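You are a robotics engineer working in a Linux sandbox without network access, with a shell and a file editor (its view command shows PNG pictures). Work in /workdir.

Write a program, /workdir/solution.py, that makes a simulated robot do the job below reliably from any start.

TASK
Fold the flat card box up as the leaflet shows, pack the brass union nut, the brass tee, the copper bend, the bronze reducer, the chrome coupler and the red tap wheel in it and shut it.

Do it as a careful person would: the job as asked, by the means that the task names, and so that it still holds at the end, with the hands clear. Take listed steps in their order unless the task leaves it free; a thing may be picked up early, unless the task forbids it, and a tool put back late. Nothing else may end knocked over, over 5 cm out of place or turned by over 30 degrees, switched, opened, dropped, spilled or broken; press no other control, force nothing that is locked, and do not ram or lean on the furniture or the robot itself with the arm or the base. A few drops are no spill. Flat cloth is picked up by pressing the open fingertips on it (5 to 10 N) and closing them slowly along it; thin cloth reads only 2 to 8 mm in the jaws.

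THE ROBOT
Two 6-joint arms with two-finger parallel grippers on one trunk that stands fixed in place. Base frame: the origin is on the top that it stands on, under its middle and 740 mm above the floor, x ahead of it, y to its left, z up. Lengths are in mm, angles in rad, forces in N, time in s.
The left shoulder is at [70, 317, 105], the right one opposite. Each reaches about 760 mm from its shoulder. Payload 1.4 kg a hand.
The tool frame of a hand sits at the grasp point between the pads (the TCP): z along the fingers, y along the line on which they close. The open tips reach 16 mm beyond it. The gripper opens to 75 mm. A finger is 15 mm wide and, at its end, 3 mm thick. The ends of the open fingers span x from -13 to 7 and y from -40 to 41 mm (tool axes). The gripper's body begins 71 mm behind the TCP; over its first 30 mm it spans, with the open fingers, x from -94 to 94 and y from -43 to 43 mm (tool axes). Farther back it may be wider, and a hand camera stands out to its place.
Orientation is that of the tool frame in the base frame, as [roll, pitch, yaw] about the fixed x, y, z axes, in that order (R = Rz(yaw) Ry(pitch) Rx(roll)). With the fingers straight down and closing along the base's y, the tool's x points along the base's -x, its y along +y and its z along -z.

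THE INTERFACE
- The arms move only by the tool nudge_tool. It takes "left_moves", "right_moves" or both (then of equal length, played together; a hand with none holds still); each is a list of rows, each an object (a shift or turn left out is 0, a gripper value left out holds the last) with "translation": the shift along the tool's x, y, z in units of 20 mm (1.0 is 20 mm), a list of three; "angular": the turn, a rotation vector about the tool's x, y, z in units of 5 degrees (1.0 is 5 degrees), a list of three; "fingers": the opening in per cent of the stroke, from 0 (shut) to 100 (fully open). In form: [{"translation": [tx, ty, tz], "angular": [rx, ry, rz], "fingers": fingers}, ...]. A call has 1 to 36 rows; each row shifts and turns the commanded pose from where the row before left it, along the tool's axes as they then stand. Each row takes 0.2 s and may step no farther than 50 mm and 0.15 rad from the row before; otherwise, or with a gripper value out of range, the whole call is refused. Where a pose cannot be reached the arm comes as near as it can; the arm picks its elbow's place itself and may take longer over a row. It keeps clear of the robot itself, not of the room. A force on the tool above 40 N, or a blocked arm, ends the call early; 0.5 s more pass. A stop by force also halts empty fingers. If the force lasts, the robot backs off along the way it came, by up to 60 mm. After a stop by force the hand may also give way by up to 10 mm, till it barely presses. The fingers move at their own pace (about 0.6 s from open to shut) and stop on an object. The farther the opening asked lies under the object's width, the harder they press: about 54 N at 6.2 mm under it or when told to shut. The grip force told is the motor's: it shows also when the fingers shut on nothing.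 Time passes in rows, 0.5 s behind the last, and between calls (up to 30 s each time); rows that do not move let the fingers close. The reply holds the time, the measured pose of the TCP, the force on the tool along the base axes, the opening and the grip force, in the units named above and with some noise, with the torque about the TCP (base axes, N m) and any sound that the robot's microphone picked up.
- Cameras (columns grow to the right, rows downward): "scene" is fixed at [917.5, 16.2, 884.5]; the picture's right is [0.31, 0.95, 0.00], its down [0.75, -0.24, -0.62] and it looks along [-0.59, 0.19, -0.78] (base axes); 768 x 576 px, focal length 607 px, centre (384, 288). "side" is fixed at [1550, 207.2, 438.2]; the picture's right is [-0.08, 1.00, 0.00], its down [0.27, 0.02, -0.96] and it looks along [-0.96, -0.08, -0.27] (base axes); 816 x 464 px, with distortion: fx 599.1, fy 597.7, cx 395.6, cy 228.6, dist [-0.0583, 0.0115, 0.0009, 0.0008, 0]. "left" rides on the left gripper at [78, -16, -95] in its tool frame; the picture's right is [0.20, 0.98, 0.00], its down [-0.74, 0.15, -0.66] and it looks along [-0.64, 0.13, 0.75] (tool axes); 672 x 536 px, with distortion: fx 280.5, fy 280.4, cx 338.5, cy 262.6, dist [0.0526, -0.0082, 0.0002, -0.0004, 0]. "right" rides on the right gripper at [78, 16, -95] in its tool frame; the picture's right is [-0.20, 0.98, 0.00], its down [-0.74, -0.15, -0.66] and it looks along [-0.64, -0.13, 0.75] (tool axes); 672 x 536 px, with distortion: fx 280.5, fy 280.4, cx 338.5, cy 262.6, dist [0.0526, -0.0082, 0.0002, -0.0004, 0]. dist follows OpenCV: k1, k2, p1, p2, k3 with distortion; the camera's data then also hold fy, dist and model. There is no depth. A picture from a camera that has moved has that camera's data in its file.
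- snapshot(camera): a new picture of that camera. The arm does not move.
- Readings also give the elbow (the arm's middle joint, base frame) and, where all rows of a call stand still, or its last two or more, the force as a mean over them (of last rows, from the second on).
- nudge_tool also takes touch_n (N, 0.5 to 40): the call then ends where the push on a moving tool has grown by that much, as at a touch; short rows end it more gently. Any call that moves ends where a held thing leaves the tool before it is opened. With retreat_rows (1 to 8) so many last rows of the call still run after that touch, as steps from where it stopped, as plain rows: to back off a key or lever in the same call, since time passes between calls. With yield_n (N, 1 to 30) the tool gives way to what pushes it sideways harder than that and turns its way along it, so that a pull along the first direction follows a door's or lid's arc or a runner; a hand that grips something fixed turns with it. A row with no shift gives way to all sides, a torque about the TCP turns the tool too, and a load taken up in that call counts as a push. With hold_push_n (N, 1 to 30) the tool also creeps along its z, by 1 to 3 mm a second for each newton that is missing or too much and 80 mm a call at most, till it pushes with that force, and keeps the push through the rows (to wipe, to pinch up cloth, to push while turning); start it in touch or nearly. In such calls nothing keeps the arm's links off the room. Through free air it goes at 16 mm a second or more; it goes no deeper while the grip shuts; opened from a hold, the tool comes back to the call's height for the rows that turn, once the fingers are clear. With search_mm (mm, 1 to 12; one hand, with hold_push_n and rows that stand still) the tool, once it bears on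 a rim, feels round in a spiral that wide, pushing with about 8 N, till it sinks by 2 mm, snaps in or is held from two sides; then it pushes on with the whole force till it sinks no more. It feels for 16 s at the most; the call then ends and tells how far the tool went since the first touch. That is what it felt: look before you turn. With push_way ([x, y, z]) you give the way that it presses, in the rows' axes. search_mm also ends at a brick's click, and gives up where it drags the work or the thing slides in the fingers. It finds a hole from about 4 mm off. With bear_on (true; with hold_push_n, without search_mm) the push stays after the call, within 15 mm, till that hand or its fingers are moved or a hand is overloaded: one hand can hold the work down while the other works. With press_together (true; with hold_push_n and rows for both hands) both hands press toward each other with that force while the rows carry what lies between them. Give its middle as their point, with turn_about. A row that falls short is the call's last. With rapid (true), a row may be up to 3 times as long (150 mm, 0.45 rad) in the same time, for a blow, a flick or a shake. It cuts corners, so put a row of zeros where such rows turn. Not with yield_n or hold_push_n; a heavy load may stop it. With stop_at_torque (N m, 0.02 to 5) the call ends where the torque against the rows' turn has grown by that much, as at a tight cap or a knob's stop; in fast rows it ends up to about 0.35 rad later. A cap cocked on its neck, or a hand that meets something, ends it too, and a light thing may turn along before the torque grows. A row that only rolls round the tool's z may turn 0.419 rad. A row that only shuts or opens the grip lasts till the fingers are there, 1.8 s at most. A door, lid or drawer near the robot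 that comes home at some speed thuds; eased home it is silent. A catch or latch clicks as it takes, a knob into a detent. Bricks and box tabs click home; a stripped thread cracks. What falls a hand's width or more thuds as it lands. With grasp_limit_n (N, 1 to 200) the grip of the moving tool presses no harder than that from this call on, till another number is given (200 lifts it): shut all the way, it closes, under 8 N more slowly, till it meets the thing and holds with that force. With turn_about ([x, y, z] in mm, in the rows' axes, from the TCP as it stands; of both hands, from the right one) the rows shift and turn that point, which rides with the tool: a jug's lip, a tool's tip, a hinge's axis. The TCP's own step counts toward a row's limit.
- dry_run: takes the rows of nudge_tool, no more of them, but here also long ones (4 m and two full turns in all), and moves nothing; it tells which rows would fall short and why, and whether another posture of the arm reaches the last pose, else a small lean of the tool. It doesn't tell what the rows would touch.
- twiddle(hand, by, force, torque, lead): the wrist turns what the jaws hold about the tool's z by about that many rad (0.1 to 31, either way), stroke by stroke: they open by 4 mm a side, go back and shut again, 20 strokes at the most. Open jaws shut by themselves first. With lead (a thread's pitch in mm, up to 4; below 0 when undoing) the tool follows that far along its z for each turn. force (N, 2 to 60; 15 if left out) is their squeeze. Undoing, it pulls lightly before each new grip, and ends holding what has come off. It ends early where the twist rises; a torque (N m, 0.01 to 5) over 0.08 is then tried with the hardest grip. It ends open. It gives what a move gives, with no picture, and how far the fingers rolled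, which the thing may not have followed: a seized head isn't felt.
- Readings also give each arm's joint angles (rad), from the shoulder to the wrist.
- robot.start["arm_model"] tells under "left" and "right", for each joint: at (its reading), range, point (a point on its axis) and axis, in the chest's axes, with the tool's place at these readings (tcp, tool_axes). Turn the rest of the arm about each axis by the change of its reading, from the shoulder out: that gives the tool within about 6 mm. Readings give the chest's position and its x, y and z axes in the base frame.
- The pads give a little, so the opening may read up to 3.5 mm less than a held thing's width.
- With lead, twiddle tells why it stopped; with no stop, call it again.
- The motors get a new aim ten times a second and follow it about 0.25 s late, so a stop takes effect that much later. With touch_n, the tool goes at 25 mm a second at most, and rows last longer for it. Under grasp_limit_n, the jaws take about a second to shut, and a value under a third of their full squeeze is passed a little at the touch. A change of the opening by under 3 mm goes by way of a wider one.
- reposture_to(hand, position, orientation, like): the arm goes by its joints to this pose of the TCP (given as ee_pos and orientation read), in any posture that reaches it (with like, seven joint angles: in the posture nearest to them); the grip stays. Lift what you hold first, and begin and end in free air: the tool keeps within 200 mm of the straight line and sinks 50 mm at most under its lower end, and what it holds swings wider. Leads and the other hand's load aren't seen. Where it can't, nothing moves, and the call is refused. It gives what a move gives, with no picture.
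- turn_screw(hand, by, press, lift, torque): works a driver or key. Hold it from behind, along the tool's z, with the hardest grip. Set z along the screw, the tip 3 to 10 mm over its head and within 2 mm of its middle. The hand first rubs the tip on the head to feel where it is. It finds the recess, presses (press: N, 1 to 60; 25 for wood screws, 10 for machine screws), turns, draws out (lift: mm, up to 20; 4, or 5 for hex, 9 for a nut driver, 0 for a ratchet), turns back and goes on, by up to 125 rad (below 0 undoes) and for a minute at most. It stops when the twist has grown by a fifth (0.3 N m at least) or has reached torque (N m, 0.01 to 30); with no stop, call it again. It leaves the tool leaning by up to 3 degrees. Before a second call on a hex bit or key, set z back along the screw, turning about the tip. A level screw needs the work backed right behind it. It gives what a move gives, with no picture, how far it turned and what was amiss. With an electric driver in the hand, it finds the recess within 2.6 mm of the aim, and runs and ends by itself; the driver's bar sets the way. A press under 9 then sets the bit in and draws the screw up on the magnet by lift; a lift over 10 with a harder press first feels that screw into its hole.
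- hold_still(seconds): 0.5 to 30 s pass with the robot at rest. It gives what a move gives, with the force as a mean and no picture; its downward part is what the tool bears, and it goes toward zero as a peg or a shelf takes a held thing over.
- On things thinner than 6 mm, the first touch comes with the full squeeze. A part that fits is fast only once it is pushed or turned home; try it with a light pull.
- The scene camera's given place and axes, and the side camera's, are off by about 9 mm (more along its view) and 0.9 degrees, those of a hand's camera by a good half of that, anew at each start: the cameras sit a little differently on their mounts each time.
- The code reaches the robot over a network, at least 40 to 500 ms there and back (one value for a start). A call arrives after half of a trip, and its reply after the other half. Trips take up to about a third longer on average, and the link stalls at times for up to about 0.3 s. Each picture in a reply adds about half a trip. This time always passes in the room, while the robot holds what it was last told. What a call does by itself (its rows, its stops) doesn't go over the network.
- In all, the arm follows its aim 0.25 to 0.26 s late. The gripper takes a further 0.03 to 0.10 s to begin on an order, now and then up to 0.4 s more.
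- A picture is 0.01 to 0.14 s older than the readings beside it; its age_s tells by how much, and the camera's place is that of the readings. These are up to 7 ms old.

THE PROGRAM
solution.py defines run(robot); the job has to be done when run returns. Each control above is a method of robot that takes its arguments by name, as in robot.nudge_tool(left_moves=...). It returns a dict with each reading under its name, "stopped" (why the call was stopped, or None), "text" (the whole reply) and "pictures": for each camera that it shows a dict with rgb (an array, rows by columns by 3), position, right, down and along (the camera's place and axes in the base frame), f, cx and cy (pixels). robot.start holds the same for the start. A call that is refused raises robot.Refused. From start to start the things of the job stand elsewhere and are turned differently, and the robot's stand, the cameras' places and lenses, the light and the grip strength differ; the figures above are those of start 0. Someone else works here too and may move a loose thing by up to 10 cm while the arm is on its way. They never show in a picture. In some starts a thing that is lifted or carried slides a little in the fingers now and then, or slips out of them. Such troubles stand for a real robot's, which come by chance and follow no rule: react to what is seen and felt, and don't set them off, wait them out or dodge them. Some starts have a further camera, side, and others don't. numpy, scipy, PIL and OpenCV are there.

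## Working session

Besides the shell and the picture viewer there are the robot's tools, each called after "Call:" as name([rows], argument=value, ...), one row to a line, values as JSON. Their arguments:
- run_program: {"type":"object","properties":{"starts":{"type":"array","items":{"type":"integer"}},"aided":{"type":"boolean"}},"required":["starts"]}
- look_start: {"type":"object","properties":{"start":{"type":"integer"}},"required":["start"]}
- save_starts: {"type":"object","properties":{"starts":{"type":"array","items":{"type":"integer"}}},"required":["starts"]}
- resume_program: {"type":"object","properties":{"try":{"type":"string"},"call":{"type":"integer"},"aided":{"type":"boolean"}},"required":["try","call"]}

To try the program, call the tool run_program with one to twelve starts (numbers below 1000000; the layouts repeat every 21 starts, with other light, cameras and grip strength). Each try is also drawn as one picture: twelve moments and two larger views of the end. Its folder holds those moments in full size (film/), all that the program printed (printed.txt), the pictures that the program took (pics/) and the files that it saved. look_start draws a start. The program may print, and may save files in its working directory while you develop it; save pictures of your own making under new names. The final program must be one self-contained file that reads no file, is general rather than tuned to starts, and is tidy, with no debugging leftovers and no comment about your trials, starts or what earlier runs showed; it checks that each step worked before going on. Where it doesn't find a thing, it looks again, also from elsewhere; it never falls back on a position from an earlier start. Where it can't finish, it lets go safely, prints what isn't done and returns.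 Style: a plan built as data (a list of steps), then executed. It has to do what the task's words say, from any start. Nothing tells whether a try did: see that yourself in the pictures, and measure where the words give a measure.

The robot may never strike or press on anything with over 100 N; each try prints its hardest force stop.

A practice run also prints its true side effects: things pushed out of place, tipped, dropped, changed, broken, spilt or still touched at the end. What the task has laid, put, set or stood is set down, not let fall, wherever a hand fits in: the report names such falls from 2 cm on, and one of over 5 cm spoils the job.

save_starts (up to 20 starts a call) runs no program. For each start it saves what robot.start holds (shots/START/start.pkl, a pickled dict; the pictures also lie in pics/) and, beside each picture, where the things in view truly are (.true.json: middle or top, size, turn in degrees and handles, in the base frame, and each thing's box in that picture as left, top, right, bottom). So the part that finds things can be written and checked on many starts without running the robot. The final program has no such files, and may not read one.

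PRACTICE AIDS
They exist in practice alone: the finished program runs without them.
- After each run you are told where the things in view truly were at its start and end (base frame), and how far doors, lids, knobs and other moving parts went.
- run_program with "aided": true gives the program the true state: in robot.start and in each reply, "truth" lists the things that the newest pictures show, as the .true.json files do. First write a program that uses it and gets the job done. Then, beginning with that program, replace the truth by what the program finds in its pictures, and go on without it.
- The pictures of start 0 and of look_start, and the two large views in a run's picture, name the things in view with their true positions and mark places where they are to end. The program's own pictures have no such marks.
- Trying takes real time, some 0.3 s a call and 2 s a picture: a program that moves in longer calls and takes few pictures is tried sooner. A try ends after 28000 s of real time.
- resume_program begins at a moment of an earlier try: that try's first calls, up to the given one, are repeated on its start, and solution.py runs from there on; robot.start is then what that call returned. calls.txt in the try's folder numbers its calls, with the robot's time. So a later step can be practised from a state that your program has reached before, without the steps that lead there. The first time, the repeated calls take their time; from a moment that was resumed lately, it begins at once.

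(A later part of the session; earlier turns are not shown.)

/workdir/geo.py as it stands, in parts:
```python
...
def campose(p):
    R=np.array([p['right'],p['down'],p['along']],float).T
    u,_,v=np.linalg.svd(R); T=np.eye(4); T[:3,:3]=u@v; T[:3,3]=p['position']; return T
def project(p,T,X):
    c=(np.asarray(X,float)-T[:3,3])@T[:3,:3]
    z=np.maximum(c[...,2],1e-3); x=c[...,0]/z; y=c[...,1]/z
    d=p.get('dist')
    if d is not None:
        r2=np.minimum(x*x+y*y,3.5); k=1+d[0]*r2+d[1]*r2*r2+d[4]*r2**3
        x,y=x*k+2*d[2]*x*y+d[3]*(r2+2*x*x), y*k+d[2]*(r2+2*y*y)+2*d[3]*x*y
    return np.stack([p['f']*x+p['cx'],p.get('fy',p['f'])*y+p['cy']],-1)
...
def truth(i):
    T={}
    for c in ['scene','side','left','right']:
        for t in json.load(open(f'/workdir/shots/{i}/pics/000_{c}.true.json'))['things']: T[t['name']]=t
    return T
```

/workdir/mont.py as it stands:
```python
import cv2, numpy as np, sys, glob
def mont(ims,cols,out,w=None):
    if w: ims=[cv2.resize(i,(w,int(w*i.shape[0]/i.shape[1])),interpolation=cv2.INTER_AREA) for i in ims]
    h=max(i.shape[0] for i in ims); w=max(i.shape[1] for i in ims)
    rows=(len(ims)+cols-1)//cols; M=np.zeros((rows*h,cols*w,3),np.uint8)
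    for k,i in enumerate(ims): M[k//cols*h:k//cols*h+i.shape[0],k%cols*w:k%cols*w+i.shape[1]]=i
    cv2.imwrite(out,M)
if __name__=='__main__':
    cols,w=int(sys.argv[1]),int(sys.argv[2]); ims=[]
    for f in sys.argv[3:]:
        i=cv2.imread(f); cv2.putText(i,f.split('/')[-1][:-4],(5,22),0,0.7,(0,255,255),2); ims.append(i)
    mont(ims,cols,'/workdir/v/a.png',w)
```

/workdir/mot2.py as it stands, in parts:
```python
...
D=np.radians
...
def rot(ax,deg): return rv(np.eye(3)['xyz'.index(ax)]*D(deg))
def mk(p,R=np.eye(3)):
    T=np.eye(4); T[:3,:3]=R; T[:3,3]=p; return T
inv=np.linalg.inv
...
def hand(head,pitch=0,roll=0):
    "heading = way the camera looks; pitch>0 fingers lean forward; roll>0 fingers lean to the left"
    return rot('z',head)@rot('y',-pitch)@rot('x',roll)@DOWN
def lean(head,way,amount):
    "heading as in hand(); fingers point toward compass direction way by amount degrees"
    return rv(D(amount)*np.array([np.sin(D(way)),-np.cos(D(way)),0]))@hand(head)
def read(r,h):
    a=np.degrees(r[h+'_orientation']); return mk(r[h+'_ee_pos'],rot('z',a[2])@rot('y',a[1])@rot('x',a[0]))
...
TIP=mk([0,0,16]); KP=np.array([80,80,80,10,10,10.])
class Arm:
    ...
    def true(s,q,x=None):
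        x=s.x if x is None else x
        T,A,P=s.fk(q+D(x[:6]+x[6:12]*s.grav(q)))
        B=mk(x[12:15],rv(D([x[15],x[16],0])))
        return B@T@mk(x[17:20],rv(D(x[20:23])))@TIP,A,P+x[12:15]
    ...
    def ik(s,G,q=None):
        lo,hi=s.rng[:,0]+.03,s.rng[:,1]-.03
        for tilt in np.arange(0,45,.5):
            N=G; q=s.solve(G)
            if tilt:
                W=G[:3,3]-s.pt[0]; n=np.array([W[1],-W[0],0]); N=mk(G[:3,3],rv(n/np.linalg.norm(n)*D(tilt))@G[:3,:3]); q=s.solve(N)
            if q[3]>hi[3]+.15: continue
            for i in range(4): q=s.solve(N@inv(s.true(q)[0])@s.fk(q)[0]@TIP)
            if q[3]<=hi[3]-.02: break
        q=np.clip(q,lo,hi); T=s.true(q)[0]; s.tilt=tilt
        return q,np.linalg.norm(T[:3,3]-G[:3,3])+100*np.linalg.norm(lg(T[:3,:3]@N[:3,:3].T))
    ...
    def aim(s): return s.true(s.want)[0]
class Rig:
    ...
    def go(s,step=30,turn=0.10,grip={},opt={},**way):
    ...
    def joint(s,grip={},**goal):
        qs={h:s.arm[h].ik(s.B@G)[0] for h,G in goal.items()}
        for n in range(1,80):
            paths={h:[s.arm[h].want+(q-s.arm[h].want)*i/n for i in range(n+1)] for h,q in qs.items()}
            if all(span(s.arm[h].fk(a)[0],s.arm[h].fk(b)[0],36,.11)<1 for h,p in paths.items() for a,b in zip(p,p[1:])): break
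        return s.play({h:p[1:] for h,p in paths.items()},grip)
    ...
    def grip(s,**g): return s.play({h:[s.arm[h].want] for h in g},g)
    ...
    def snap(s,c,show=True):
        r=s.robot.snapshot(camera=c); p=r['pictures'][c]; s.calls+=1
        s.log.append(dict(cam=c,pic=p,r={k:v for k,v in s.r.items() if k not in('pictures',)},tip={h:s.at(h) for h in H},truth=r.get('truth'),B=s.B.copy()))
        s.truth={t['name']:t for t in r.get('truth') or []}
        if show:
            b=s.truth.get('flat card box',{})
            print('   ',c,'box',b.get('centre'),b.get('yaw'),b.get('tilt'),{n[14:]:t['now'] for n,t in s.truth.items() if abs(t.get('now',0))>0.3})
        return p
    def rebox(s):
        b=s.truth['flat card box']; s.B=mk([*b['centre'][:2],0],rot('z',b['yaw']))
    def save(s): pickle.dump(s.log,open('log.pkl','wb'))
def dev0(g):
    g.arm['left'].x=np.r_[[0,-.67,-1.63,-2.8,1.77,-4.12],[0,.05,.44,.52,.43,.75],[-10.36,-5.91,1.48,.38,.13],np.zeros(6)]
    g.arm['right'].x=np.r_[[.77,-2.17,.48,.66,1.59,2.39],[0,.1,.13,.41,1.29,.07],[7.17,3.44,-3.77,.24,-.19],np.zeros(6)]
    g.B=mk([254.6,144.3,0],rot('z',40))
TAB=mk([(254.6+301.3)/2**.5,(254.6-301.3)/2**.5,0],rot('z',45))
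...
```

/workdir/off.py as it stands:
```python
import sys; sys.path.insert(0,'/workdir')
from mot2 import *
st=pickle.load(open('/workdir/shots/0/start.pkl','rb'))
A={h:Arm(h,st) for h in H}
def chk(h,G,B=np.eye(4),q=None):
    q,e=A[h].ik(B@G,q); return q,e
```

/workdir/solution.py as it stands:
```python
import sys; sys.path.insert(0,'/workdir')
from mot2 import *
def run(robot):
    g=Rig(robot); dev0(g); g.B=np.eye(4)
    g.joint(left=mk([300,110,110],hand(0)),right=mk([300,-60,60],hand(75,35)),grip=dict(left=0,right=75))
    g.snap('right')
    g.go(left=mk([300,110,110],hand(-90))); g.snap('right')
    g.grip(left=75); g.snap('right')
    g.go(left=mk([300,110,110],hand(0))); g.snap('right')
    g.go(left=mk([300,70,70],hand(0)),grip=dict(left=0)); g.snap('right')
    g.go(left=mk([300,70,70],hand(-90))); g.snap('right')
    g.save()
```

Call:
run_program(starts=[0], aided=true)

```text
start 0: the program ran to its end; ended at 21 s after 12 calls; force stops 0; side effects: none; picture: runs/017_start0/film.png
truly, at the start (base frame, mm): flat card box middle [255.0, 144.0, 2.0], turned 40.0 degrees; brass union nut middle [527.0, 415.0, 12.0], turned -96.0 degrees; flat card box inside top [254.0, 145.0, 3.0], turned 40.0 degrees; brass tee middle [520.0, 353.0, 14.0], turned -96.0 degrees; copper bend middle [514.0, 283.0, 13.0], turned -96.0 degrees; bronze reducer middle [597.0, 408.0, 14.0], turned -96.0 degrees; chrome coupler middle [591.0, 346.0, 14.0], turned -96.0 degrees; red tap wheel middle [585.0, 284.0, 13.0], turned -96.0 degrees; pink t-shirt middle [361.0, 523.0, 35.0], its own corners (two of the hem, then the upper outer ends) [[415.0, 462.0, 2.0], [349.0, 503.0, 1.0], [419.0, 604.0, 1.0], [353.0, 428.0, 3.0]], the middle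 of its top edge [334.0, 625.0, 2.0], 17% lying open; flat card box right lid wing middle [223.0, 353.0, 2.0], turned to 0.0 degrees (shut 90.0, open 0.0); flat card box lid flap middle [89.0, 344.0, 2.0], turned to 0.0 degrees (shut 90.0, open 0.0); flat card box lid middle [141.0, 281.0, 2.0], turned to -0.0 degrees (shut 90.0, open 0.0); flat card box right back ear middle [289.0, 290.0, 2.0], turned to 0.0 degrees (shut 90.0, open 0.0); flat card box inner wall middle [346.0, 34.0, 2.0], turned to 0.0 degrees (shut 90.0, open 0.0); flat card box back wall middle [197.0, 214.0, 2.0], turned to -0.0 degrees (shut 90.0, open 0.0); flat card box left front ear middle [224.0, -5.0, 2.0], turned to -0.0 degrees (shut 90.0, open 0.0)
truly, at the end (base frame, mm): flat card box middle [255.0, 144.0, 2.0], turned 40.0 degrees; brass union nut middle [527.0, 415.0, 12.0], turned -96.0 degrees; flat card box inside top [254.0, 145.0, 3.0], turned 40.0 degrees; brass tee middle [520.0, 353.0, 14.0], turned -96.0 degrees; copper bend middle [514.0, 283.0, 13.0], turned -96.0 degrees; bronze reducer middle [597.0, 408.0, 14.0], turned -96.0 degrees; chrome coupler middle [591.0, 346.0, 14.0], turned -96.0 degrees; red tap wheel middle [585.0, 284.0, 13.0], turned -96.0 degrees; flat card box front wall middle [314.0, 73.0, 2.0], turned to -0.0 degrees (shut 90.0, open 0.0); flat card box wall top middle [330.0, 53.0, 2.0], turned to -0.0 degrees (shut 90.0, open 0.0); flat card box inner wall middle [346.0, 34.0, 2.0], turned to 0.0 degrees (shut 90.0, open 0.0); flat card box left front ear middle [224.0, -5.0, 2.0], turned to -0.0 degrees (shut 90.0, open 0.0); flat card box right front ear middle [407.0, 147.0, 2.0], turned to -0.0 degrees (shut 90.0, open 0.0); flat card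 box left side middle [163.0, 68.0, 2.0], turned to 0.0 degrees (shut 90.0, open 0.0); flat card box right side middle [347.0, 220.0, 2.0], turned to 0.0 degrees (shut 90.0, open 0.0); flat card box back wall middle [197.0, 214.0, 2.0], turned to -0.0 degrees (shut 90.0, open 0.0)
truly, parts that move: flat card box right lid wing turns from 90 (shut) to 0 (open) degrees: 0 at the start, 0 to 0 on the way, 0 at the end; flat card box lid flap turns from 90 (shut) to 0 (open) degrees: 0 at the start, 0 to 0 on the way, 0 at the end; flat card box lid turns from 90 (shut) to 0 (open) degrees: -0 at the start, -0 to -0 on the way, -0 at the end; flat card box right back ear turns from 90 (shut) to 0 (open) degrees: 0 at the start, 0 to 0 on the way, 0 at the end; flat card box inner wall turns from 90 (shut) to 0 (open) degrees: 0 at the start, 0 to 0 on the way, 0 at the end; flat card box back wall turns from 90 (shut) to 0 (open) degrees: -0 at the start, -0 to -0 on the way, -0 at the end; flat card box left front ear turns from 90 (shut) to 0 (open) degrees: -0 at the start, -0 to -0 on the way, -0 at the end; flat card box front wall turns from 90 (shut) to 0 (open) degrees: -0 at the start, -0 to -0 on the way, -0 at the end
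    right box [255.0, 144.0, 2.0] 40.0 0 {}
    right box [255.0, 144.0, 2.0] 40.0 0 {}
    right box [255.0, 144.0, 2.0] 40.0 0 {}
    right box [255.0, 144.0, 2.0] 40.0 0 {}
    right box [255.0, 144.0, 2.0] 40.0 0 {}
    right box [255.0, 144.0, 2.0] 40.0 0 {}
```

```bash
cd /workdir; cat > t.py <<'E'
from off import *
from geo import *
from mont import mont
L=pickle.load(open('runs/017_start0/log.pkl','rb'))
class G: arm=A
dev0(G)
ims=[]
for i in range(4):
    e=L[i]; p=e['pic']; Tr=e['tip']['right']; nom=read(e['r'],'right'); C=Tr@inv(TIP)@inv(nom)@campose(p)
    Tl=e['tip']['left']
    s=2.6
    a,zs=np.meshgrid(np.arange(-120,120,1/s),np.arange(-200,20,1/s))
    if i in (0,3): X=np.stack([a,0*a,zs],-1)
    else: X=np.stack([0*a+0,a,zs],-1)
    uv=project(p,C,X@Tl[:3,:3].T+Tl[:3,3]).astype(np.float32)
    im=cv2.remap(p['rgb'],uv[...,0],uv[...,1],cv2.INTER_CUBIC)[:,:,::-1].copy()
    im=(255*(im/255.)**.6).astype(np.uint8)
    for k in range(-120,120,20): cv2.line(im,(int((k+120)*s),0),(int((k+120)*s),999),(0,255,255) if k==0 else (0,110,0),1); cv2.putText(im,str(k),(int((k+120)*s)+2,12),0,.35,(255,255,255))
    for k in range(-200,20,20): cv2.line(im,(0,int((k+200)*s)),(999,int((k+200)*s)),(0,255,255) if k==0 else (0,110,0),1); cv2.putText(im,str(k),(2,int((k+200)*s)-2),0,.35,(255,255,255))
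    ims.append(im); print((inv(Tl)@C)[:3,3])
mont(ims,2,'v/a.png')
E
python3 t.py
```

```text
[  47.5 -286.5    4.2]
[-288.3  -48.8    5.7]
[-289.   -47.2    4.7]
[  50.4 -288.7    4.9]
```

View /workdir/v/a.png

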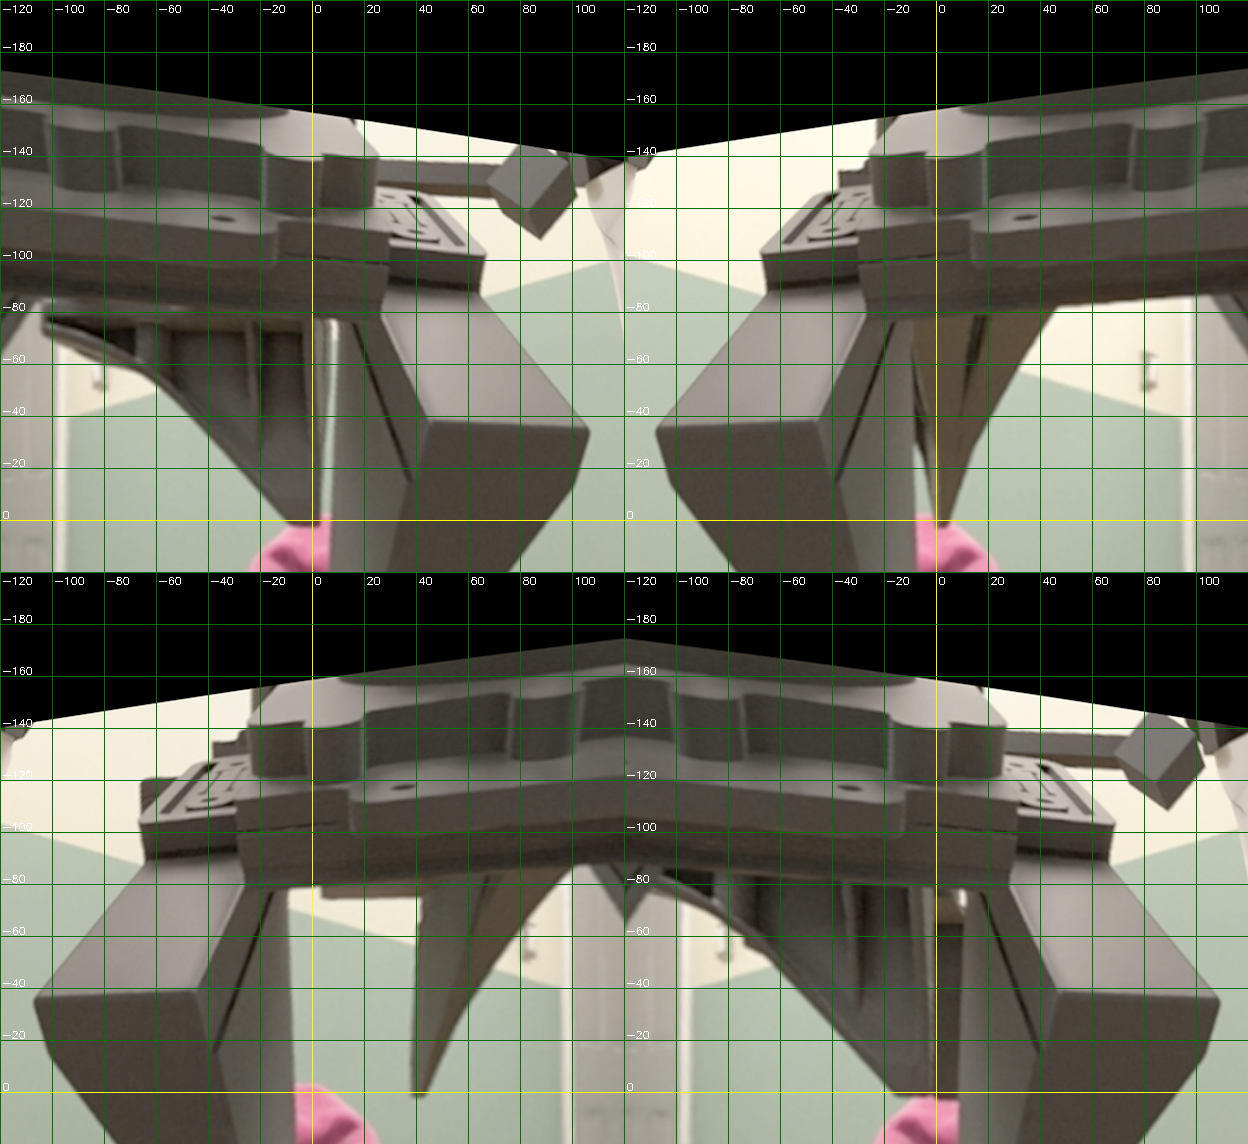

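```bash
cd /workdir
head -14 runs/009_start0/printed.txt; head -12 runs/008_start0/printed.txt; cat runs/008_start0/solution.py
```

```text
   l Fj [ 0.1  0.3 -7.4] told [-1.   1.3 -7.3] at [ 1.9 70.8  2. ]
   l Fj [ 0.  -1.2 -4. ] told [-0.7 -4.3 -1.4] at [-14.7  33.6   1.6]
    scene box [333.0, -19.0, 2.0] 48.0 0 {'right side': 0.4}
box in table frame [-32.6  52.4] 3.0
   l Fj [ 0.1  0.3 -6.7] told [ 0.4  0.1 -7.3] at [ 0.6 70.6  0.9]
   l Fj [ 0.1 -1.2 -3.6] told [-1.4 -6.  -3.5] at [-3.6 56.6  0.7]
    scene box [337.0, -24.0, 2.0] 48.0 0 {'right side': 0.4}
box in table frame [-33.3  46. ] 3.0
MARK dragged call 14 t 27.1
   l Fj [ -1.1  -0.5 -23.6] told [ -0.4  -0.2 -23.7] at [ 5.1 17.3 -2.6]
   r Fj [ 3.5  0.4 -3.6] told [ 1.4 -0.2 -0.6] at [-134.4  -55.   -12.3]
MARK under call 17 t 35.9
   r Fj [ 4.7  1.1 -5. ] told [ 3.5 -1.8  0. ] at [-133.8  -54.7  -13.3]
    right box [337.0, -24.0, 1.0] 48.0 0 {'right side': 0.4}
      left defl [ 0.1  2.   2.1 -3.3 -0.4  0.1] F from joints (box) [  0.4   0.5 -15.2] told [  0.9  -1.7 -14.9] at [-0.9 72.2  3.1]
      left defl [ 0.4  2.4  0.  -7.9  0.5  0.9] F from joints (box) [ 0.1 -3.7 -9.5] told [-1.  -7.4 -5.5] at [ -56.2 -123.9    0.2]
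      left defl [ 0.2 -1.  -0.4  0.1  0.2  0.3] F from joints (box) [ 0.1 -0.5  3.3] told [ 0.7 -1.1  1. ] at [ -57.3 -123.9   50.5]
    scene box [322.0, 4.0, 2.0] 46.0 0 {'right side': 0.4}
box in table frame [-24.1  76.4] 1.0
MARK dragged call 6 t 15.2
      left defl [-0.1  6.4  4.6  2.7  2.8 -0.9] F from joints (box) [ -1.1  -0.7 -24.2] told [ -0.3  -1.3 -25. ] at [ 4.  17.3 -1.1]
!! ['stops so far: 1, the hardest at 40 N', 'stopped in row 8 (right hand): the force on the tool passed its limit at 40 N (the readings are from after the stop); the commanded pose is now the measured one']
      right defl [  7.4  12.9  -3.  -11.5   5.4   5.9] F from joints (box) [ 96.4  22.6 -94.5] told [-0.2  1.1  0.1] at [-163.7  -55.8   -0.4]
    scene box [322.0, 4.0, 2.0] 46.0 0 {'right side': 0.4}
    right box [322.0, 4.0, 2.0] 46.0 0 {'right side': 0.4}
MARK under call 11 t 24.0
import sys; sys.path.insert(0,'/workdir')
from mot2 import *
def run(robot):
    g=Rig(robot); dev0(g)
    RL=hand(-90)
    g.joint(left=mk([300,230,190],hand(-20,15)))
    g.joint(left=mk([0,70,40],RL))
    g.go(left=[mk([0,70,8],RL),(mk([0,70,3],RL),[0,0,-10])],step=10); g.dj('left')
    G=inv(g.B)@TAB@mk([-40,35,0])
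    g.go(left=(G@mk([0,70,3],RL),[0,-4,-10]),step=10); g.dj('left')
    g.go(left=[G@mk([0,70,3],RL),G@mk([0,70,50],RL)],step=10); g.dj('left')
    rebox(g); g.mark('dragged')
    RL=lean(-90,-120,20); RR=lean(-90,0,40)
    g.go(left=[mk([0,10,30],RL),mk([0,10,6],RL),(mk([0,10,3],RL),[0,0,-22])],grip=dict(left=0)); g.dj('left')
    g.joint(right=mk([-190,-60,60],RR),grip=dict(right=0))
    g.go(right=[mk([-165,-55,-12],RR),mk([-135,-55,-12],RR)],step=15); g.dj('right'); g.snap('scene'); g.snap('right'); g.mark('under')
    def arc(a,r=36):
        c,s=np.cos(D(a)),np.sin(D(a)); return mk([-(96.5+r*c+5*s),-55,1.5+r*s-5*c],RR)
    for a in range(-10,100,10):
        g.go(right=arc(a),step=5); g.dj('right'); g.snap('right')
    g.snap('scene'); g.mark('90')
    g.go(right=mk([-170,-55,20],RR),step=8); g.dj('right'); g.snap('right')
    g.save()
```

```bash
cd /workdir; cat > col.py <<'E'
from mot2 import *
from scipy.spatial import cKDTree as KD
def boxpts(lo,hi,d=6):
    g=np.stack(np.meshgrid(*[np.linspace(a,b,max(2,int((b-a)/d)+1)) for a,b in zip(lo,hi)]),-1).reshape(-1,3)
    return g[((g==np.array(lo))|(g==np.array(hi))).any(1)]
def fingerpts():
    P=[]
    for z in np.arange(0,76,3.):
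        x0=np.interp(z,[0,55,72,76],[-9,-60,-95,-95]); t=np.interp(z,[0,40,75],[3.5,14,22])
        for x in np.linspace(x0,4,max(3,int((4-x0)/4))): P+=[(x,0,-z),(x,t*np.interp(x,[x0,max(x0+1,-25)],[.4,1]),-z)]
    return np.array(P)
FP=fingerpts()
def cyl(a,b,r,n=10):
    a,b=np.array(a,float),np.array(b,float); d=(b-a)/np.linalg.norm(b-a); u=np.cross(d,[.3,.5,.8]); u/=np.linalg.norm(u); v=np.cross(d,u)
    return np.array([a+(b-a)*t+r*(u*np.cos(k)+v*np.sin(k)) for t in np.linspace(0,1,n) for k in np.arange(0,6.28,.4)])
BODY=np.r_[boxpts([-95,-45,-112],[6,45,-76]),cyl([-44,0,-112],[-44,0,-210],32)]
def parts(h,w):
    cy=-16 if h=='left' else 16
    return dict(f1=FP+[0,w/2,0],f2=FP*[1,-1,1]-[0,w/2,0],body=BODY,cam=np.r_[boxpts([64,cy-13,-134],[96,cy+13,-104]),cyl([0,0,-125],[70,cy,-125],5)])
def cloud(arm,q,w):
    T,A,P=arm.true(q); out={k:v@T[:3,:3].T+T[:3,3] for k,v in parts(arm.name,w).items()}
    out['arm']=np.r_[cyl(P[1],P[2],35),cyl(P[2],P[3],35,20),cyl(P[3],P[4],35),cyl(P[4]-30*A[4],P[4]+30*A[4],32)]
    return out
def gap(a,b):
    best=(1e9,)
    for k,v in a.items():
        t=KD(v)
        for l,u in b.items():
            d=t.query(u)[0].min()
            if d<best[0]: best=(round(d),k,l)
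    return best
def table_gap(c):
    out=(1e9,)
    for k,v in c.items():
        t=(v-TAB[:3,3])@TAB[:3,:3]; d=np.where(t[:,1]>0,t[:,2],np.hypot(t[:,1],np.maximum(t[:,2],0))).min()
        if d<out[0]: out=(round(d),k)
    return out
class Fake:
    "kinematic stand-in for the robot: reports clearances"
    class Refused(Exception): pass
def audit(g,paths,grip):
    n=max(len(p) for p in paths.values()); worst=(1e9,); tb={h:(1e9,) for h in paths}; pole=1e9
    for h in grip: g.w[h]=grip[h]
    for j in list(range(0,n,3))+[n-1]:
        c={h:cloud(g.arm[h],paths[h][min(j,len(paths[h])-1)][:6] if h in paths else g.arm[h].want,g.w[h]) for h in H}
        worst=min(worst,gap(c['left'],c['right'])+(j,))
        for h in paths:
            tb[h]=min(tb[h],table_gap(c[h])+(j,)); pole=min(pole,min(np.hypot(v[:,0],v[:,1]).min() for v in c[h].values()))
    print('   rows',n,'hands',worst,'table',tb,'pole %.0f'%pole)
class Dry(Rig):
    def __init__(s,B=None):
        st=pickle.load(open('/workdir/shots/0/start.pkl','rb')); s.r=st; s.arm={h:Arm(h,st) for h in H}; dev0(s); s.w=dict(left=75,right=75); s.rows=0
        if B is not None: s.B=B
    def play(s,paths,grip={},**kw):
        audit(s,paths,grip); s.rows+=max(len(p) for p in paths.values())
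        for h,p in paths.items(): s.arm[h].want=p[-1][:6]; s.arm[h].F=p[-1][6:] if len(p[-1])>6 else np.zeros(3)
    def dj(s,h): pass
    def snap(s,c,show=True): pass
    def mark(s,n): print('MARK',n,s.rows*.2)
    def save(s): pass
    def rebox(s,c='scene'): pass
    def wait(s,t): pass
E
python3 - <<'E'
s=open('/workdir/mot2.py').read()
s=s.replace("""    def rebox(s):
        b=s.truth['flat card box']; s.B=mk([*b['centre'][:2],0],rot('z',b['yaw']))
""","""    def rebox(s,c='scene'):
        s.snap(c); b=s.truth['flat card box']; s.B=mk([*b['centre'][:2],0],rot('z',b['yaw'])); print('   table frame',(inv(TAB)@s.B)[:2,3],b['yaw']-45)
    def wait(s,t): s.r=s.robot.hold_still(seconds=t); s.calls+=1
""")
s=s.replace("print('   ',c,'box',b.get('centre'),b.get('yaw'),b.get('tilt'),{n[14:]:t['now'] for n,t in s.truth.items() if abs(t.get('now',0))>0.3})",
"print('   ',c[0],*[round(x) for x in b.get('centre',[])],b.get('yaw'),b.get('tilt'),' '.join('%s=%.0f'%(''.join(w[0] for w in n[14:].split()) if n!='flat card box lid' else 'lid',t['now']) for n,t in s.truth.items() if abs(t.get('now',0))>1))")
open('/workdir/mot2.py','w').write(s)
E
cat > ex.py <<'E'
from mot2 import *
def drag(g,u=-55,v=35):
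    RL=hand(-90)
    g.joint(left=mk([300,230,190],hand(-20,15))) if 0 else None
    for i in range(4):
        G=inv(g.B)@TAB@mk([u,v,0]); d=G[:2,3]; yaw=np.degrees(np.arctan2(G[1,0],G[0,0]))
        if np.linalg.norm(d)<4 and abs(yaw)<2: break
        (g.joint if i==0 else g.go)(left=mk([0,70,30],RL))
        g.go(left=[mk([0,70,6],RL),(mk([0,70,3],RL),[0,0,-4])],step=15)
        E=G@mk([0,70,3],RL); m=E[:3,3]-[0,70,3]; n=np.linalg.norm(m); E[:3,3]+=m/n*min(n*.2+5,n)
        g.go(left=(E,[0,0,-4]+m/n*1.5),step=14); g.dj('left')
        g.go(left=[E,mk([0,0,27])@E],step=14)
        g.rebox()
def side(g,s):
    "s=-1 left wall by the right hand; s=+1 right wall by the left hand"
    h,o=('right','left') if s<0 else ('left','right'); way=0 if s<0 else 180; w=45
    def dn(a): c,sn=np.cos(D(a)),np.sin(D(a)); return np.array([-s*c,0,-sn]),np.array([-s*sn,0,c])
    def P(a):
        af=np.interp(a,[45,100],[45,65]); d,n=dn(a); df,nf=dn(af); y=np.interp(a,[20,90],[-55,-45]); hinge=np.array([s*96.5,y,1.5])
        tip=hinge-45*d-1.5*n+22*df if a<=45 else hinge-np.interp(a,[45,90],[23,28])*d-np.interp(a,[90,135],[1.5,3])*n
        Fn=np.interp(a,[0,5,10,20,45,90,135],[0,2,3.5,4,3.5,4.5,6.5]); Fr=np.interp(a,[0,5,10,20,30,45],[0,3,5,4,2.5,0])
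        return mk(tip+w/2*nf,lean(-90,way,90-af)),Fn*n+Fr*d
    RO=lean(-90,-140,30) if s<0 else lean(-80,0,28); at=[-s*10,10]
    (g.go if s<0 else g.go)(**{o:[mk(at+[70],RO),mk(at+[6],RO),(mk(at+[3],RO),[0,0,-24])]},grip={o:0}); g.dj(o)
    g.joint(**{h:mk([s*50,-5,60])@P(0)[0]},grip={h:w})
    g.go(**{h:[mk([s*30,0,0])@P(0)[0],P(0)[0]]},step=15); g.dj(h); g.snap(h)
    g.go(**{h:[P(a) for a in (3,5,8,10,15,20,25,30,35,40,45)]},step=6); g.dj(h); g.snap(h)
    g.go(**{h:[P(a) for a in range(55,136,10)]},step=8); g.wait(3); g.dj(h); g.snap(h)
    g.go(**{h:[P(a)[0] for a in (115,95,75)]+[mk([s*15,0,45])@P(75)[0]]},step=12); g.snap(h)
def ear(g,s,e):
    "e=-1 front, +1 back"
    h='right' if s<0 else 'left'; R=lean(-90,0 if s<0 else 180,15)
    def P(b,z=18,r=33):
        d=np.array([-s*np.sin(D(b)),e*np.cos(D(b)),0]); n=np.array([-s*np.cos(D(b)),-e*np.sin(D(b)),0])
        return mk(np.array([s*np.interp(b,[0,90,150],[97,99,102]),e*65.8,z])+r*d-7*n,R),n*np.interp(b,[-20,0,90,150],[0,1,1,2])
    g.go(**{h:[P(-40,70)[0],P(-40)[0]]},grip={h:0},step=25)
    g.go(**{h:[P(b) for b in range(-20,91,10)]},step=8); g.dj(h); g.snap(h)
    g.go(**{h:[P(b) for b in range(100,161,10)]},step=8); g.wait(2); g.dj(h); g.snap(h)
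    g.go(**{h:[P(135)[0],P(125,70)[0]]},step=15); g.snap(h)
def release(g,h,up=70):
    T=inv(g.B)@g.arm[h].aim(); g.go(**{h:[T,mk([0,0,up])@T]})
def sides(g):
    side(g,-1); g.mark('ls')
    release(g,'left'); g.go(left=mk([120,40,90],lean(-90,-140,30))); g.rebox()
    side(g,1); g.mark('rs')
E
cat > t.py <<'E'
from col import *; from ex import *
g=Dry(TAB@mk([-55,35,0])); g.joint(left=mk([0,70,30],hand(-90)))
sides(g); ear(g,1,-1); ear(g,1,1)
release(g,'right'); g.go(right=mk([-130,-60,80],lean(-80,0,28)))
RO=lean(-90,-140,30); g.go(left=[mk([10,10,70],RO),mk([10,10,3],RO)])
ear(g,-1,-1); ear(g,-1,1); g.mark('x')
E
python3 t.py
```

```text
   rows 22 hands (146, 'arm', 'f1', 21) table {'left': (30, 'f2', 21)} pole 189
   rows 18 hands (150, 'body', 'f1', 3) table {'left': (0, 'f1', 17)} pole 196
   rows 12 hands (144, 'body', 'f1', 9) table {'right': (47, 'f2', 11)} pole 231
   rows 7 hands (113, 'f2', 'f1', 6) table {'right': (16, 'f2', 6)} pole 225
   rows 12 hands (101, 'body', 'f1', 11) table {'right': (16, 'f2', 0)} pole 222
   rows 9 hands (50, 'body', 'f1', 8) table {'right': (21, 'f2', 0)} pole 221
   rows 10 hands (52, 'body', 'f1', 0) table {'right': (24, 'f2', 0)} pole 219
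MARK ls 18.0
   rows 11 hands (83, 'body', 'f1', 0) table {'left': (0, 'f1', 0)} pole 224
   rows 4 hands (127, 'f2', 'f1', 0) table {'left': (75, 'f1', 0)} pole 234
   rows 16 hands (120, 'body', 'body', 3) table {'right': (1, 'f2', 15)} pole 198
   rows 4 hands (112, 'f2', 'body', 0) table {'left': (55, 'f1', 3)} pole 256
ik short by 0.1, tilt 26
   rows 8 hands (105, 'f2', 'f1', 7) table {'left': (15, 'f1', 6)} pole 255
ik short by 0.1, tilt 23
   rows 15 hands (85, 'f2', 'body', 14) table {'left': (15, 'f1', 0)} pole 253
ik short by 0.1, tilt 20
   rows 13 hands (37, 'f2', 'body', 12) table {'left': (23, 'f1', 12)} pole 236
ik short by 0.1, tilt 22
   rows 11 hands (39, 'f2', 'body', 0) table {'left': (24, 'f1', 0)} pole 236
MARK rs 34.4
ik short by 9.7, tilt 22
   rows 8 hands (87, 'body', 'body', 7) table {'left': (41, 'f1', 7)} pole 241
ik short by 22.5, tilt 15
   rows 14 hands (34, 'body', 'body', 13) table {'left': (38, 'f2', 13)} pole 229
ik short by 0.1, tilt 11
   rows 9 hands (34, 'body', 'body', 0) table {'left': (17, 'f1', 8)} pole 229
ik short by 0.1, tilt 14
   rows 6 hands (47, 'body', 'body', 0) table {'left': (17, 'f1', 0)} pole 231
   rows 9 hands (67, 'body', 'arm', 0) table {'left': (17, 'f1', 8)} pole 234
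   rows 13 hands (43, 'body', 'body', 12) table {'left': (17, 'f1', 0)} pole 234
   rows 7 hands (42, 'body', 'body', 0) table {'left': (17, 'f1', 0)} pole 234
   rows 6 hands (50, 'body', 'body', 0) table {'left': (17, 'f1', 0)} pole 234
   rows 11 hands (44, 'body', 'body', 9) table {'right': (1, 'f2', 0)} pole 198
   rows 5 hands (69, 'body', 'body', 0) table {'right': (72, 'f2', 0)} pole 197
   rows 7 hands (130, 'body', 'body', 3) table {'left': (0, 'f1', 6)} pole 224
   rows 6 hands (108, 'body', 'body', 5) table {'right': (50, 'f2', 5)} pole 238
   rows 13 hands (50, 'body', 'body', 12) table {'right': (38, 'f2', 12)} pole 263
   rows 7 hands (49, 'body', 'body', 0) table {'right': (17, 'f2', 6)} pole 224
   rows 6 hands (53, 'body', 'body', 3) table {'right': (17, 'f2', 0)} pole 230
   rows 9 hands (69, 'body', 'body', 0) table {'right': (17, 'f2', 8)} pole 95
   rows 13 hands (42, 'body', 'body', 12) table {'right': (17, 'f2', 0)} pole 93
   rows 7 hands (42, 'body', 'body', 0) table {'right': (17, 'f2', 0)} pole 145
   rows 6 hands (53, 'body', 'body', 3) table {'right': (17, 'f2', 0)} pole 153
MARK x 66.8
```

```bash
cd /workdir; python3 - <<'E'
s=open('mot2.py').read()
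s=s.replace("if q[3]>hi[3]+.15: continue","if q[3]>hi[3]+.15 or q[2]<.3: continue").replace("if q[3]<=hi[3]-.02: break","if q[3]<=hi[3]-.02 and q[2]>.55: break")
open('mot2.py','w').write(s)
s=open('ex.py').read()
s+='''
def ears(g):
    g.rebox('left'); ear(g,1,-1); ear(g,1,1); g.mark('re')
    g.go(left=mk([90,40,90],lean(-90,-140,30)))
    release(g,'right'); g.go(right=mk([-130,-60,80],lean(-80,0,28))); g.rebox()
    RO=lean(-90,-140,30); g.go(left=[mk([10,10,70],RO),mk([10,10,6],RO),(mk([10,10,3],RO),[0,0,-15])])
    ear(g,-1,-1); ear(g,-1,1); g.mark('le')
'''
open('ex.py','w').write(s)
E
python3 t.py | grep -c "short by [1-9]"
cat > solution.py <<'E'
import sys; sys.path.insert(0,'/workdir')
from ex import *
def run(robot):
    g=Rig(robot); dev0(g)
    g.joint(left=mk([300,230,190],hand(-20,15)))
    drag(g); g.mark('drag')
    sides(g); ears(g); g.snap('scene'); g.save()
E
```

```text
0
```

Call:
run_program(starts=[0], aided=true)

```text
start 0: the program ran to its end; ended at 149 s after 85 calls; force stops 0; side effects: carton is still touched; picture: runs/018_start0/film.png
truly, at the start (base frame, mm): flat card box middle [255.0, 144.0, 2.0], turned 40.0 degrees; brass union nut middle [527.0, 415.0, 12.0], turned -96.0 degrees; flat card box inside top [254.0, 145.0, 3.0], turned 40.0 degrees; brass tee middle [520.0, 353.0, 14.0], turned -96.0 degrees; copper bend middle [514.0, 283.0, 13.0], turned -96.0 degrees; bronze reducer middle [597.0, 408.0, 14.0], turned -96.0 degrees; chrome coupler middle [591.0, 346.0, 14.0], turned -96.0 degrees; red tap wheel middle [585.0, 284.0, 13.0], turned -96.0 degrees; pink t-shirt middle [361.0, 523.0, 35.0], its own corners (two of the hem, then the upper outer ends) [[415.0, 462.0, 2.0],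 [349.0, 503.0, 1.0], [419.0, 604.0, 1.0], [353.0, 428.0, 3.0]], the middle of its top edge [334.0, 625.0, 2.0], 17% lying open; flat card box right lid wing middle [223.0, 353.0, 2.0], turned to 0.0 degrees (shut 90.0, open 0.0); flat card box lid flap middle [89.0, 344.0, 2.0], turned to 0.0 degrees (shut 90.0, open 0.0); flat card box lid middle [141.0, 281.0, 2.0], turned to -0.0 degrees (shut 90.0, open 0.0); flat card box right back ear middle [289.0, 290.0, 2.0], turned to 0.0 degrees (shut 90.0, open 0.0); flat card box inner wall middle [346.0, 34.0, 2.0], turned to 0.0 degrees (shut 90.0, open 0.0); flat card box back wall middle [197.0, 214.0, 2.0], turned to -0.0 degrees (shut 90.0, open 0.0); flat card box left front ear middle [224.0, -5.0, 2.0], turned to -0.0 degrees (shut 90.0, open 0.0)
truly, at the end (base frame, mm): flat card box middle [331.0, -43.0, 1.0], turned 49.0 degrees; brass union nut middle [527.0, 415.0, 12.0], turned -96.0 degrees; flat card box inside top [330.0, -42.0, 3.0], turned 49.0 degrees; brass tee middle [520.0, 353.0, 14.0], turned -96.0 degrees; copper bend middle [514.0, 283.0, 13.0], turned -96.0 degrees; bronze reducer middle [597.0, 408.0, 14.0], turned -96.0 degrees; chrome coupler middle [591.0, 346.0, 14.0], turned -96.0 degrees; red tap wheel middle [585.0, 284.0, 13.0], turned -96.0 degrees; flat card box back wall middle [262.0, 17.0, 2.0], turned to 0.0 degrees (shut 90.0, open 0.0); flat card box left back ear middle [186.0, -72.0, 12.0], turned to -1.5 degrees (shut 90.0, open 0.0); flat card box left side middle [256.0, -131.0, 12.0], turned to 28.5 degrees (shut 90.0, open 0.0); flat card box right side middle [407.0, 45.0, 13.0], turned to 30.6 degrees (shut 90.0, open 0.0); flat card box front wall middle [401.0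, -103.0, 1.0], turned to -0.2 degrees (shut 90.0, open 0.0); flat card box right back ear middle [338.0, 105.0, 12.0], turned to -1.4 degrees (shut 90.0, open 0.0); flat card box wall top middle [421.0, -119.0, 1.0], turned to -0.0 degrees (shut 90.0, open 0.0); flat card box right front ear middle [479.0, -16.0, 12.0], turned to -1.4 degrees (shut 90.0, open 0.0)
truly, parts that move: flat card box right lid wing turns from 90 (shut) to 0 (open) degrees: 0 at the start, 0 to 0.1 on the way, 0 at the end; flat card box lid flap turns from 90 (shut) to 0 (open) degrees: 0 at the start, 0 to 0 on the way, 0 at the end; flat card box lid turns from 90 (shut) to 0 (open) degrees: -0 at the start, -0 to -0 on the way, -0 at the end; flat card box right back ear turns from 90 (shut) to 0 (open) degrees: 0 at the start, -2.4 to 0.3 on the way, -1.4 at the end; flat card box inner wall turns from 90 (shut) to 0 (open) degrees: 0 at the start, 0 to 0 on the way, -0 at the end; flat card box back wall turns from 90 (shut) to 0 (open) degrees: -0 at the start, -0 to 0.1 on the way, 0 at the end; flat card box left front ear turns from 90 (shut) to 0 (open) degrees: -0 at the start, -4.8 to 0.8 on the way, -1.4 at the end; flat card box right side turns from 90 (shut) to 0 (open) degrees: 0 at the start, 0 to 72.4 on the way, 30.6 at the end
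-0.8  -0.1 -23.5] told [  0.1  -1.1 -25.1] at [13.6 19.4 -6.1]
   r Fj [ 1.7 -0.  -1.5] told [ 1.4 -1.5 -0.5] at [-109.2  -53.9    0. ]
    r 332 -43 1 50.0 0 
   r Fj [0.7 0.3 3.8] told [ 3.3 -0.1  7.3] at [-96.5 -53.7  33.2]
    r 332 -43 1 50.0 0 ls=46
   r Fj [ 6.9  1.  -3.1] told [ 6.9  1.1 -0.4] at [-77.2 -46.7  16.4]
    r 332 -43 1 50.0 0 ls=69
    r 332 -43 1 50.0 0 ls=37
MARK ls call 32 t 55.0
    s 332 -43 2 50.0 0 ls=37
   table frame [-50.2  36.1] 5.0
   r Fj [  1.8   0.8 -26.8] told [ -0.6   0.3 -24.2] at [-22.2  12.8  -7. ]
ik short by 0.1, tilt 21
   l Fj [-1.7  1.8 -0.7] told [-2.9  3.7 -0.3] at [114.7 -58.3  -0.7]
    l 332 -43 1 50.0 0 ls=37
ik short by 0.1, tilt 18
   l Fj [-4.2  1.7  2.8] told [-6.   4.1  2.2] at [105.6 -57.6  24.5]
    l 332 -43 1 50.0 0 rfe=10 rs=31 ls=37
ik short by 0.1, tilt 15
   l Fj [-7.7  0.9 -3.7] told [-6.5 -3.  -1.1] at [ 78.3 -55.1  23.4]
    l 331 -43 1 49.0 0 rfe=1 rs=72 ls=37
ik short by 0.1, tilt 18
    l 331 -43 1 49.0 0 rs=39 ls=37 rfe=1
MARK rs call 46 t 83.1
    l 331 -43 1 49.0 0 rs=39 ls=37 rfe=1
   table frame [-51.   36.8] 4.0
ik short by 0.1, tilt 22
ik short by 0.1, tilt 19
   l Fj [0.7 1.  2.1] told [-1.7  6.6 -0.4] at [ 62.7 -60.3  10. ]
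    l 331 -43 1 49.0 0 rfe=-2 rs=34 ls=37
ik short by 0.1, tilt 10
   l Fj [0.9 0.3 2.6] told [-0.3  4.3 -0.2] at [ 94.9 -29.4  12.3]
    l 331 -43 1 49.0 0 rs=34 rfe=-2 ls=37
ik short by 0.1, tilt 12
    l 331 -43 1 49.0 0 ls=37 rfe=-2 rs=34
   l Fj [0.1 0.3 0. ] told [-0.  -2.5  0. ] at [62.  66.5 17.2]
    l 331 -43 1 49.0 0 rbe=-2 rs=31 ls=37
   l Fj [ 0.6  0.6 -0.1] told [ 0.8 -3.5  0.1] at [92.2 31.3 17.2]
    l 331 -43 1 49.0 0 rs=31 rbe=-2 ls=37 rfe=-1
    l 331 -43 1 49.0 0 ls=37 rbe=-2 rs=31
MARK re call 63 t 111.7
    s 332 -42 2 49.0 0 rs=31 rbe=-2 ls=37 rfe=-1
   table frame [-49.5  36.8] 4.0
   r Fj [-0.1 -0.1 -0.4] told [-0.4  0.3  0.3] at [-67.1 -66.8  16.5]
    r 332 -42 1 49.0 0 lfe=-1 ls=28 rs=31 rbe=-1
   r Fj [ 0.1 -0.1 -1.8] told [-0.7  0.5 -1.4] at [-95.3 -30.5  13.9]
    r 332 -42 1 49.0 0 ls=28 lfe=-1 rs=31 rbe=-1
    r 332 -43 1 49.0 0 lfe=-1 rs=31 ls=28 rbe=-1
   r Fj [-0.6  0.2  1.4] told [1.8 0.4 1.1] at [-63.5  68.   17.6]
    r 332 -43 1 49.0 0 lbe=-2 ls=28 rs=31 rbe=-1
   r Fj [-0.7  0.1  2.1] told [-1.5 -0.6  0.3] at [-99.7  35.6  12. ]
    r 331 -43 1 49.0 0 ls=28 lbe=-2 rs=31 rbe=-1 lfe=-1
    r 331 -43 1 49.0 0 lbe=-2 ls=28 rs=31 rbe=-1 rfe=-1
MARK le call 84 t 148.2
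    s 331 -43 1 49.0 0 lbe=-2 ls=28 rs=31 rbe=-1 rfe=-1
```

```bash
cd /workdir; cat runs/018_start0/printed.txt
```

```text
   l Fj [-0.3 -1.  -3.7] told [-2.  -7.2 -2.3] at [ -89.2 -168.2    0.1]
    s 300 21 2 46.0 0 
   table frame [-27.6 104. ] 1.0
   l Fj [-0.3 -1.3 -4. ] told [-0.4 -4.7 -1. ] at [-36.3 -16.    1. ]
    s 320 -25 2 49.0 0 
   table frame [-46.   57.3] 4.0
   l Fj [-0.1 -1.4 -3.7] told [-0.8 -4.1 -1.7] at [-7.8 42.6  0.8]
    s 330 -39 2 49.0 0 
   table frame [-48.8  40.4] 4.0
   l Fj [-0.1 -1.4 -3.6] told [-0.9 -2.4 -3.7] at [-4.5 61.5  0.7]
    s 332 -43 2 50.0 0 
   table frame [-50.2  36.1] 5.0
MARK drag call 21 t 32.0
   l Fj [ -0.8  -0.1 -23.5] told [  0.1  -1.1 -25.1] at [13.6 19.4 -6.1]
   r Fj [ 1.7 -0.  -1.5] told [ 1.4 -1.5 -0.5] at [-109.2  -53.9    0. ]
    r 332 -43 1 50.0 0 
   r Fj [0.7 0.3 3.8] told [ 3.3 -0.1  7.3] at [-96.5 -53.7  33.2]
    r 332 -43 1 50.0 0 ls=46
   r Fj [ 6.9  1.  -3.1] told [ 6.9  1.1 -0.4] at [-77.2 -46.7  16.4]
    r 332 -43 1 50.0 0 ls=69
    r 332 -43 1 50.0 0 ls=37
MARK ls call 32 t 55.0
    s 332 -43 2 50.0 0 ls=37
   table frame [-50.2  36.1] 5.0
   r Fj [  1.8   0.8 -26.8] told [ -0.6   0.3 -24.2] at [-22.2  12.8  -7. ]
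ik short by 0.1, tilt 21
   l Fj [-1.7  1.8 -0.7] told [-2.9  3.7 -0.3] at [114.7 -58.3  -0.7]
    l 332 -43 1 50.0 0 ls=37
ik short by 0.1, tilt 18
   l Fj [-4.2  1.7  2.8] told [-6.   4.1  2.2] at [105.6 -57.6  24.5]
    l 332 -43 1 50.0 0 rfe=10 rs=31 ls=37
ik short by 0.1, tilt 15
   l Fj [-7.7  0.9 -3.7] told [-6.5 -3.  -1.1] at [ 78.3 -55.1  23.4]
    l 331 -43 1 49.0 0 rfe=1 rs=72 ls=37
ik short by 0.1, tilt 18
    l 331 -43 1 49.0 0 rs=39 ls=37 rfe=1
MARK rs call 46 t 83.1
    l 331 -43 1 49.0 0 rs=39 ls=37 rfe=1
   table frame [-51.   36.8] 4.0
ik short by 0.1, tilt 22
ik short by 0.1, tilt 19
   l Fj [0.7 1.  2.1] told [-1.7  6.6 -0.4] at [ 62.7 -60.3  10. ]
    l 331 -43 1 49.0 0 rfe=-2 rs=34 ls=37
ik short by 0.1, tilt 10
   l Fj [0.9 0.3 2.6] told [-0.3  4.3 -0.2] at [ 94.9 -29.4  12.3]
    l 331 -43 1 49.0 0 rs=34 rfe=-2 ls=37
ik short by 0.1, tilt 12
    l 331 -43 1 49.0 0 ls=37 rfe=-2 rs=34
   l Fj [0.1 0.3 0. ] told [-0.  -2.5  0. ] at [62.  66.5 17.2]
    l 331 -43 1 49.0 0 rbe=-2 rs=31 ls=37
   l Fj [ 0.6  0.6 -0.1] told [ 0.8 -3.5  0.1] at [92.2 31.3 17.2]
    l 331 -43 1 49.0 0 rs=31 rbe=-2 ls=37 rfe=-1
    l 331 -43 1 49.0 0 ls=37 rbe=-2 rs=31
MARK re call 63 t 111.7
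    s 332 -42 2 49.0 0 rs=31 rbe=-2 ls=37 rfe=-1
   table frame [-49.5  36.8] 4.0
   r Fj [-0.1 -0.1 -0.4] told [-0.4  0.3  0.3] at [-67.1 -66.8  16.5]
    r 332 -42 1 49.0 0 lfe=-1 ls=28 rs=31 rbe=-1
   r Fj [ 0.1 -0.1 -1.8] told [-0.7  0.5 -1.4] at [-95.3 -30.5  13.9]
    r 332 -42 1 49.0 0 ls=28 lfe=-1 rs=31 rbe=-1
    r 332 -43 1 49.0 0 lfe=-1 rs=31 ls=28 rbe=-1
   r Fj [-0.6  0.2  1.4] told [1.8 0.4 1.1] at [-63.5  68.   17.6]
    r 332 -43 1 49.0 0 lbe=-2 ls=28 rs=31 rbe=-1
   r Fj [-0.7  0.1  2.1] told [-1.5 -0.6  0.3] at [-99.7  35.6  12. ]
    r 331 -43 1 49.0 0 ls=28 lbe=-2 rs=31 rbe=-1 lfe=-1
    r 331 -43 1 49.0 0 lbe=-2 ls=28 rs=31 rbe=-1 rfe=-1
MARK le call 84 t 148.2
    s 331 -43 1 49.0 0 lbe=-2 ls=28 rs=31 rbe=-1 rfe=-1
```

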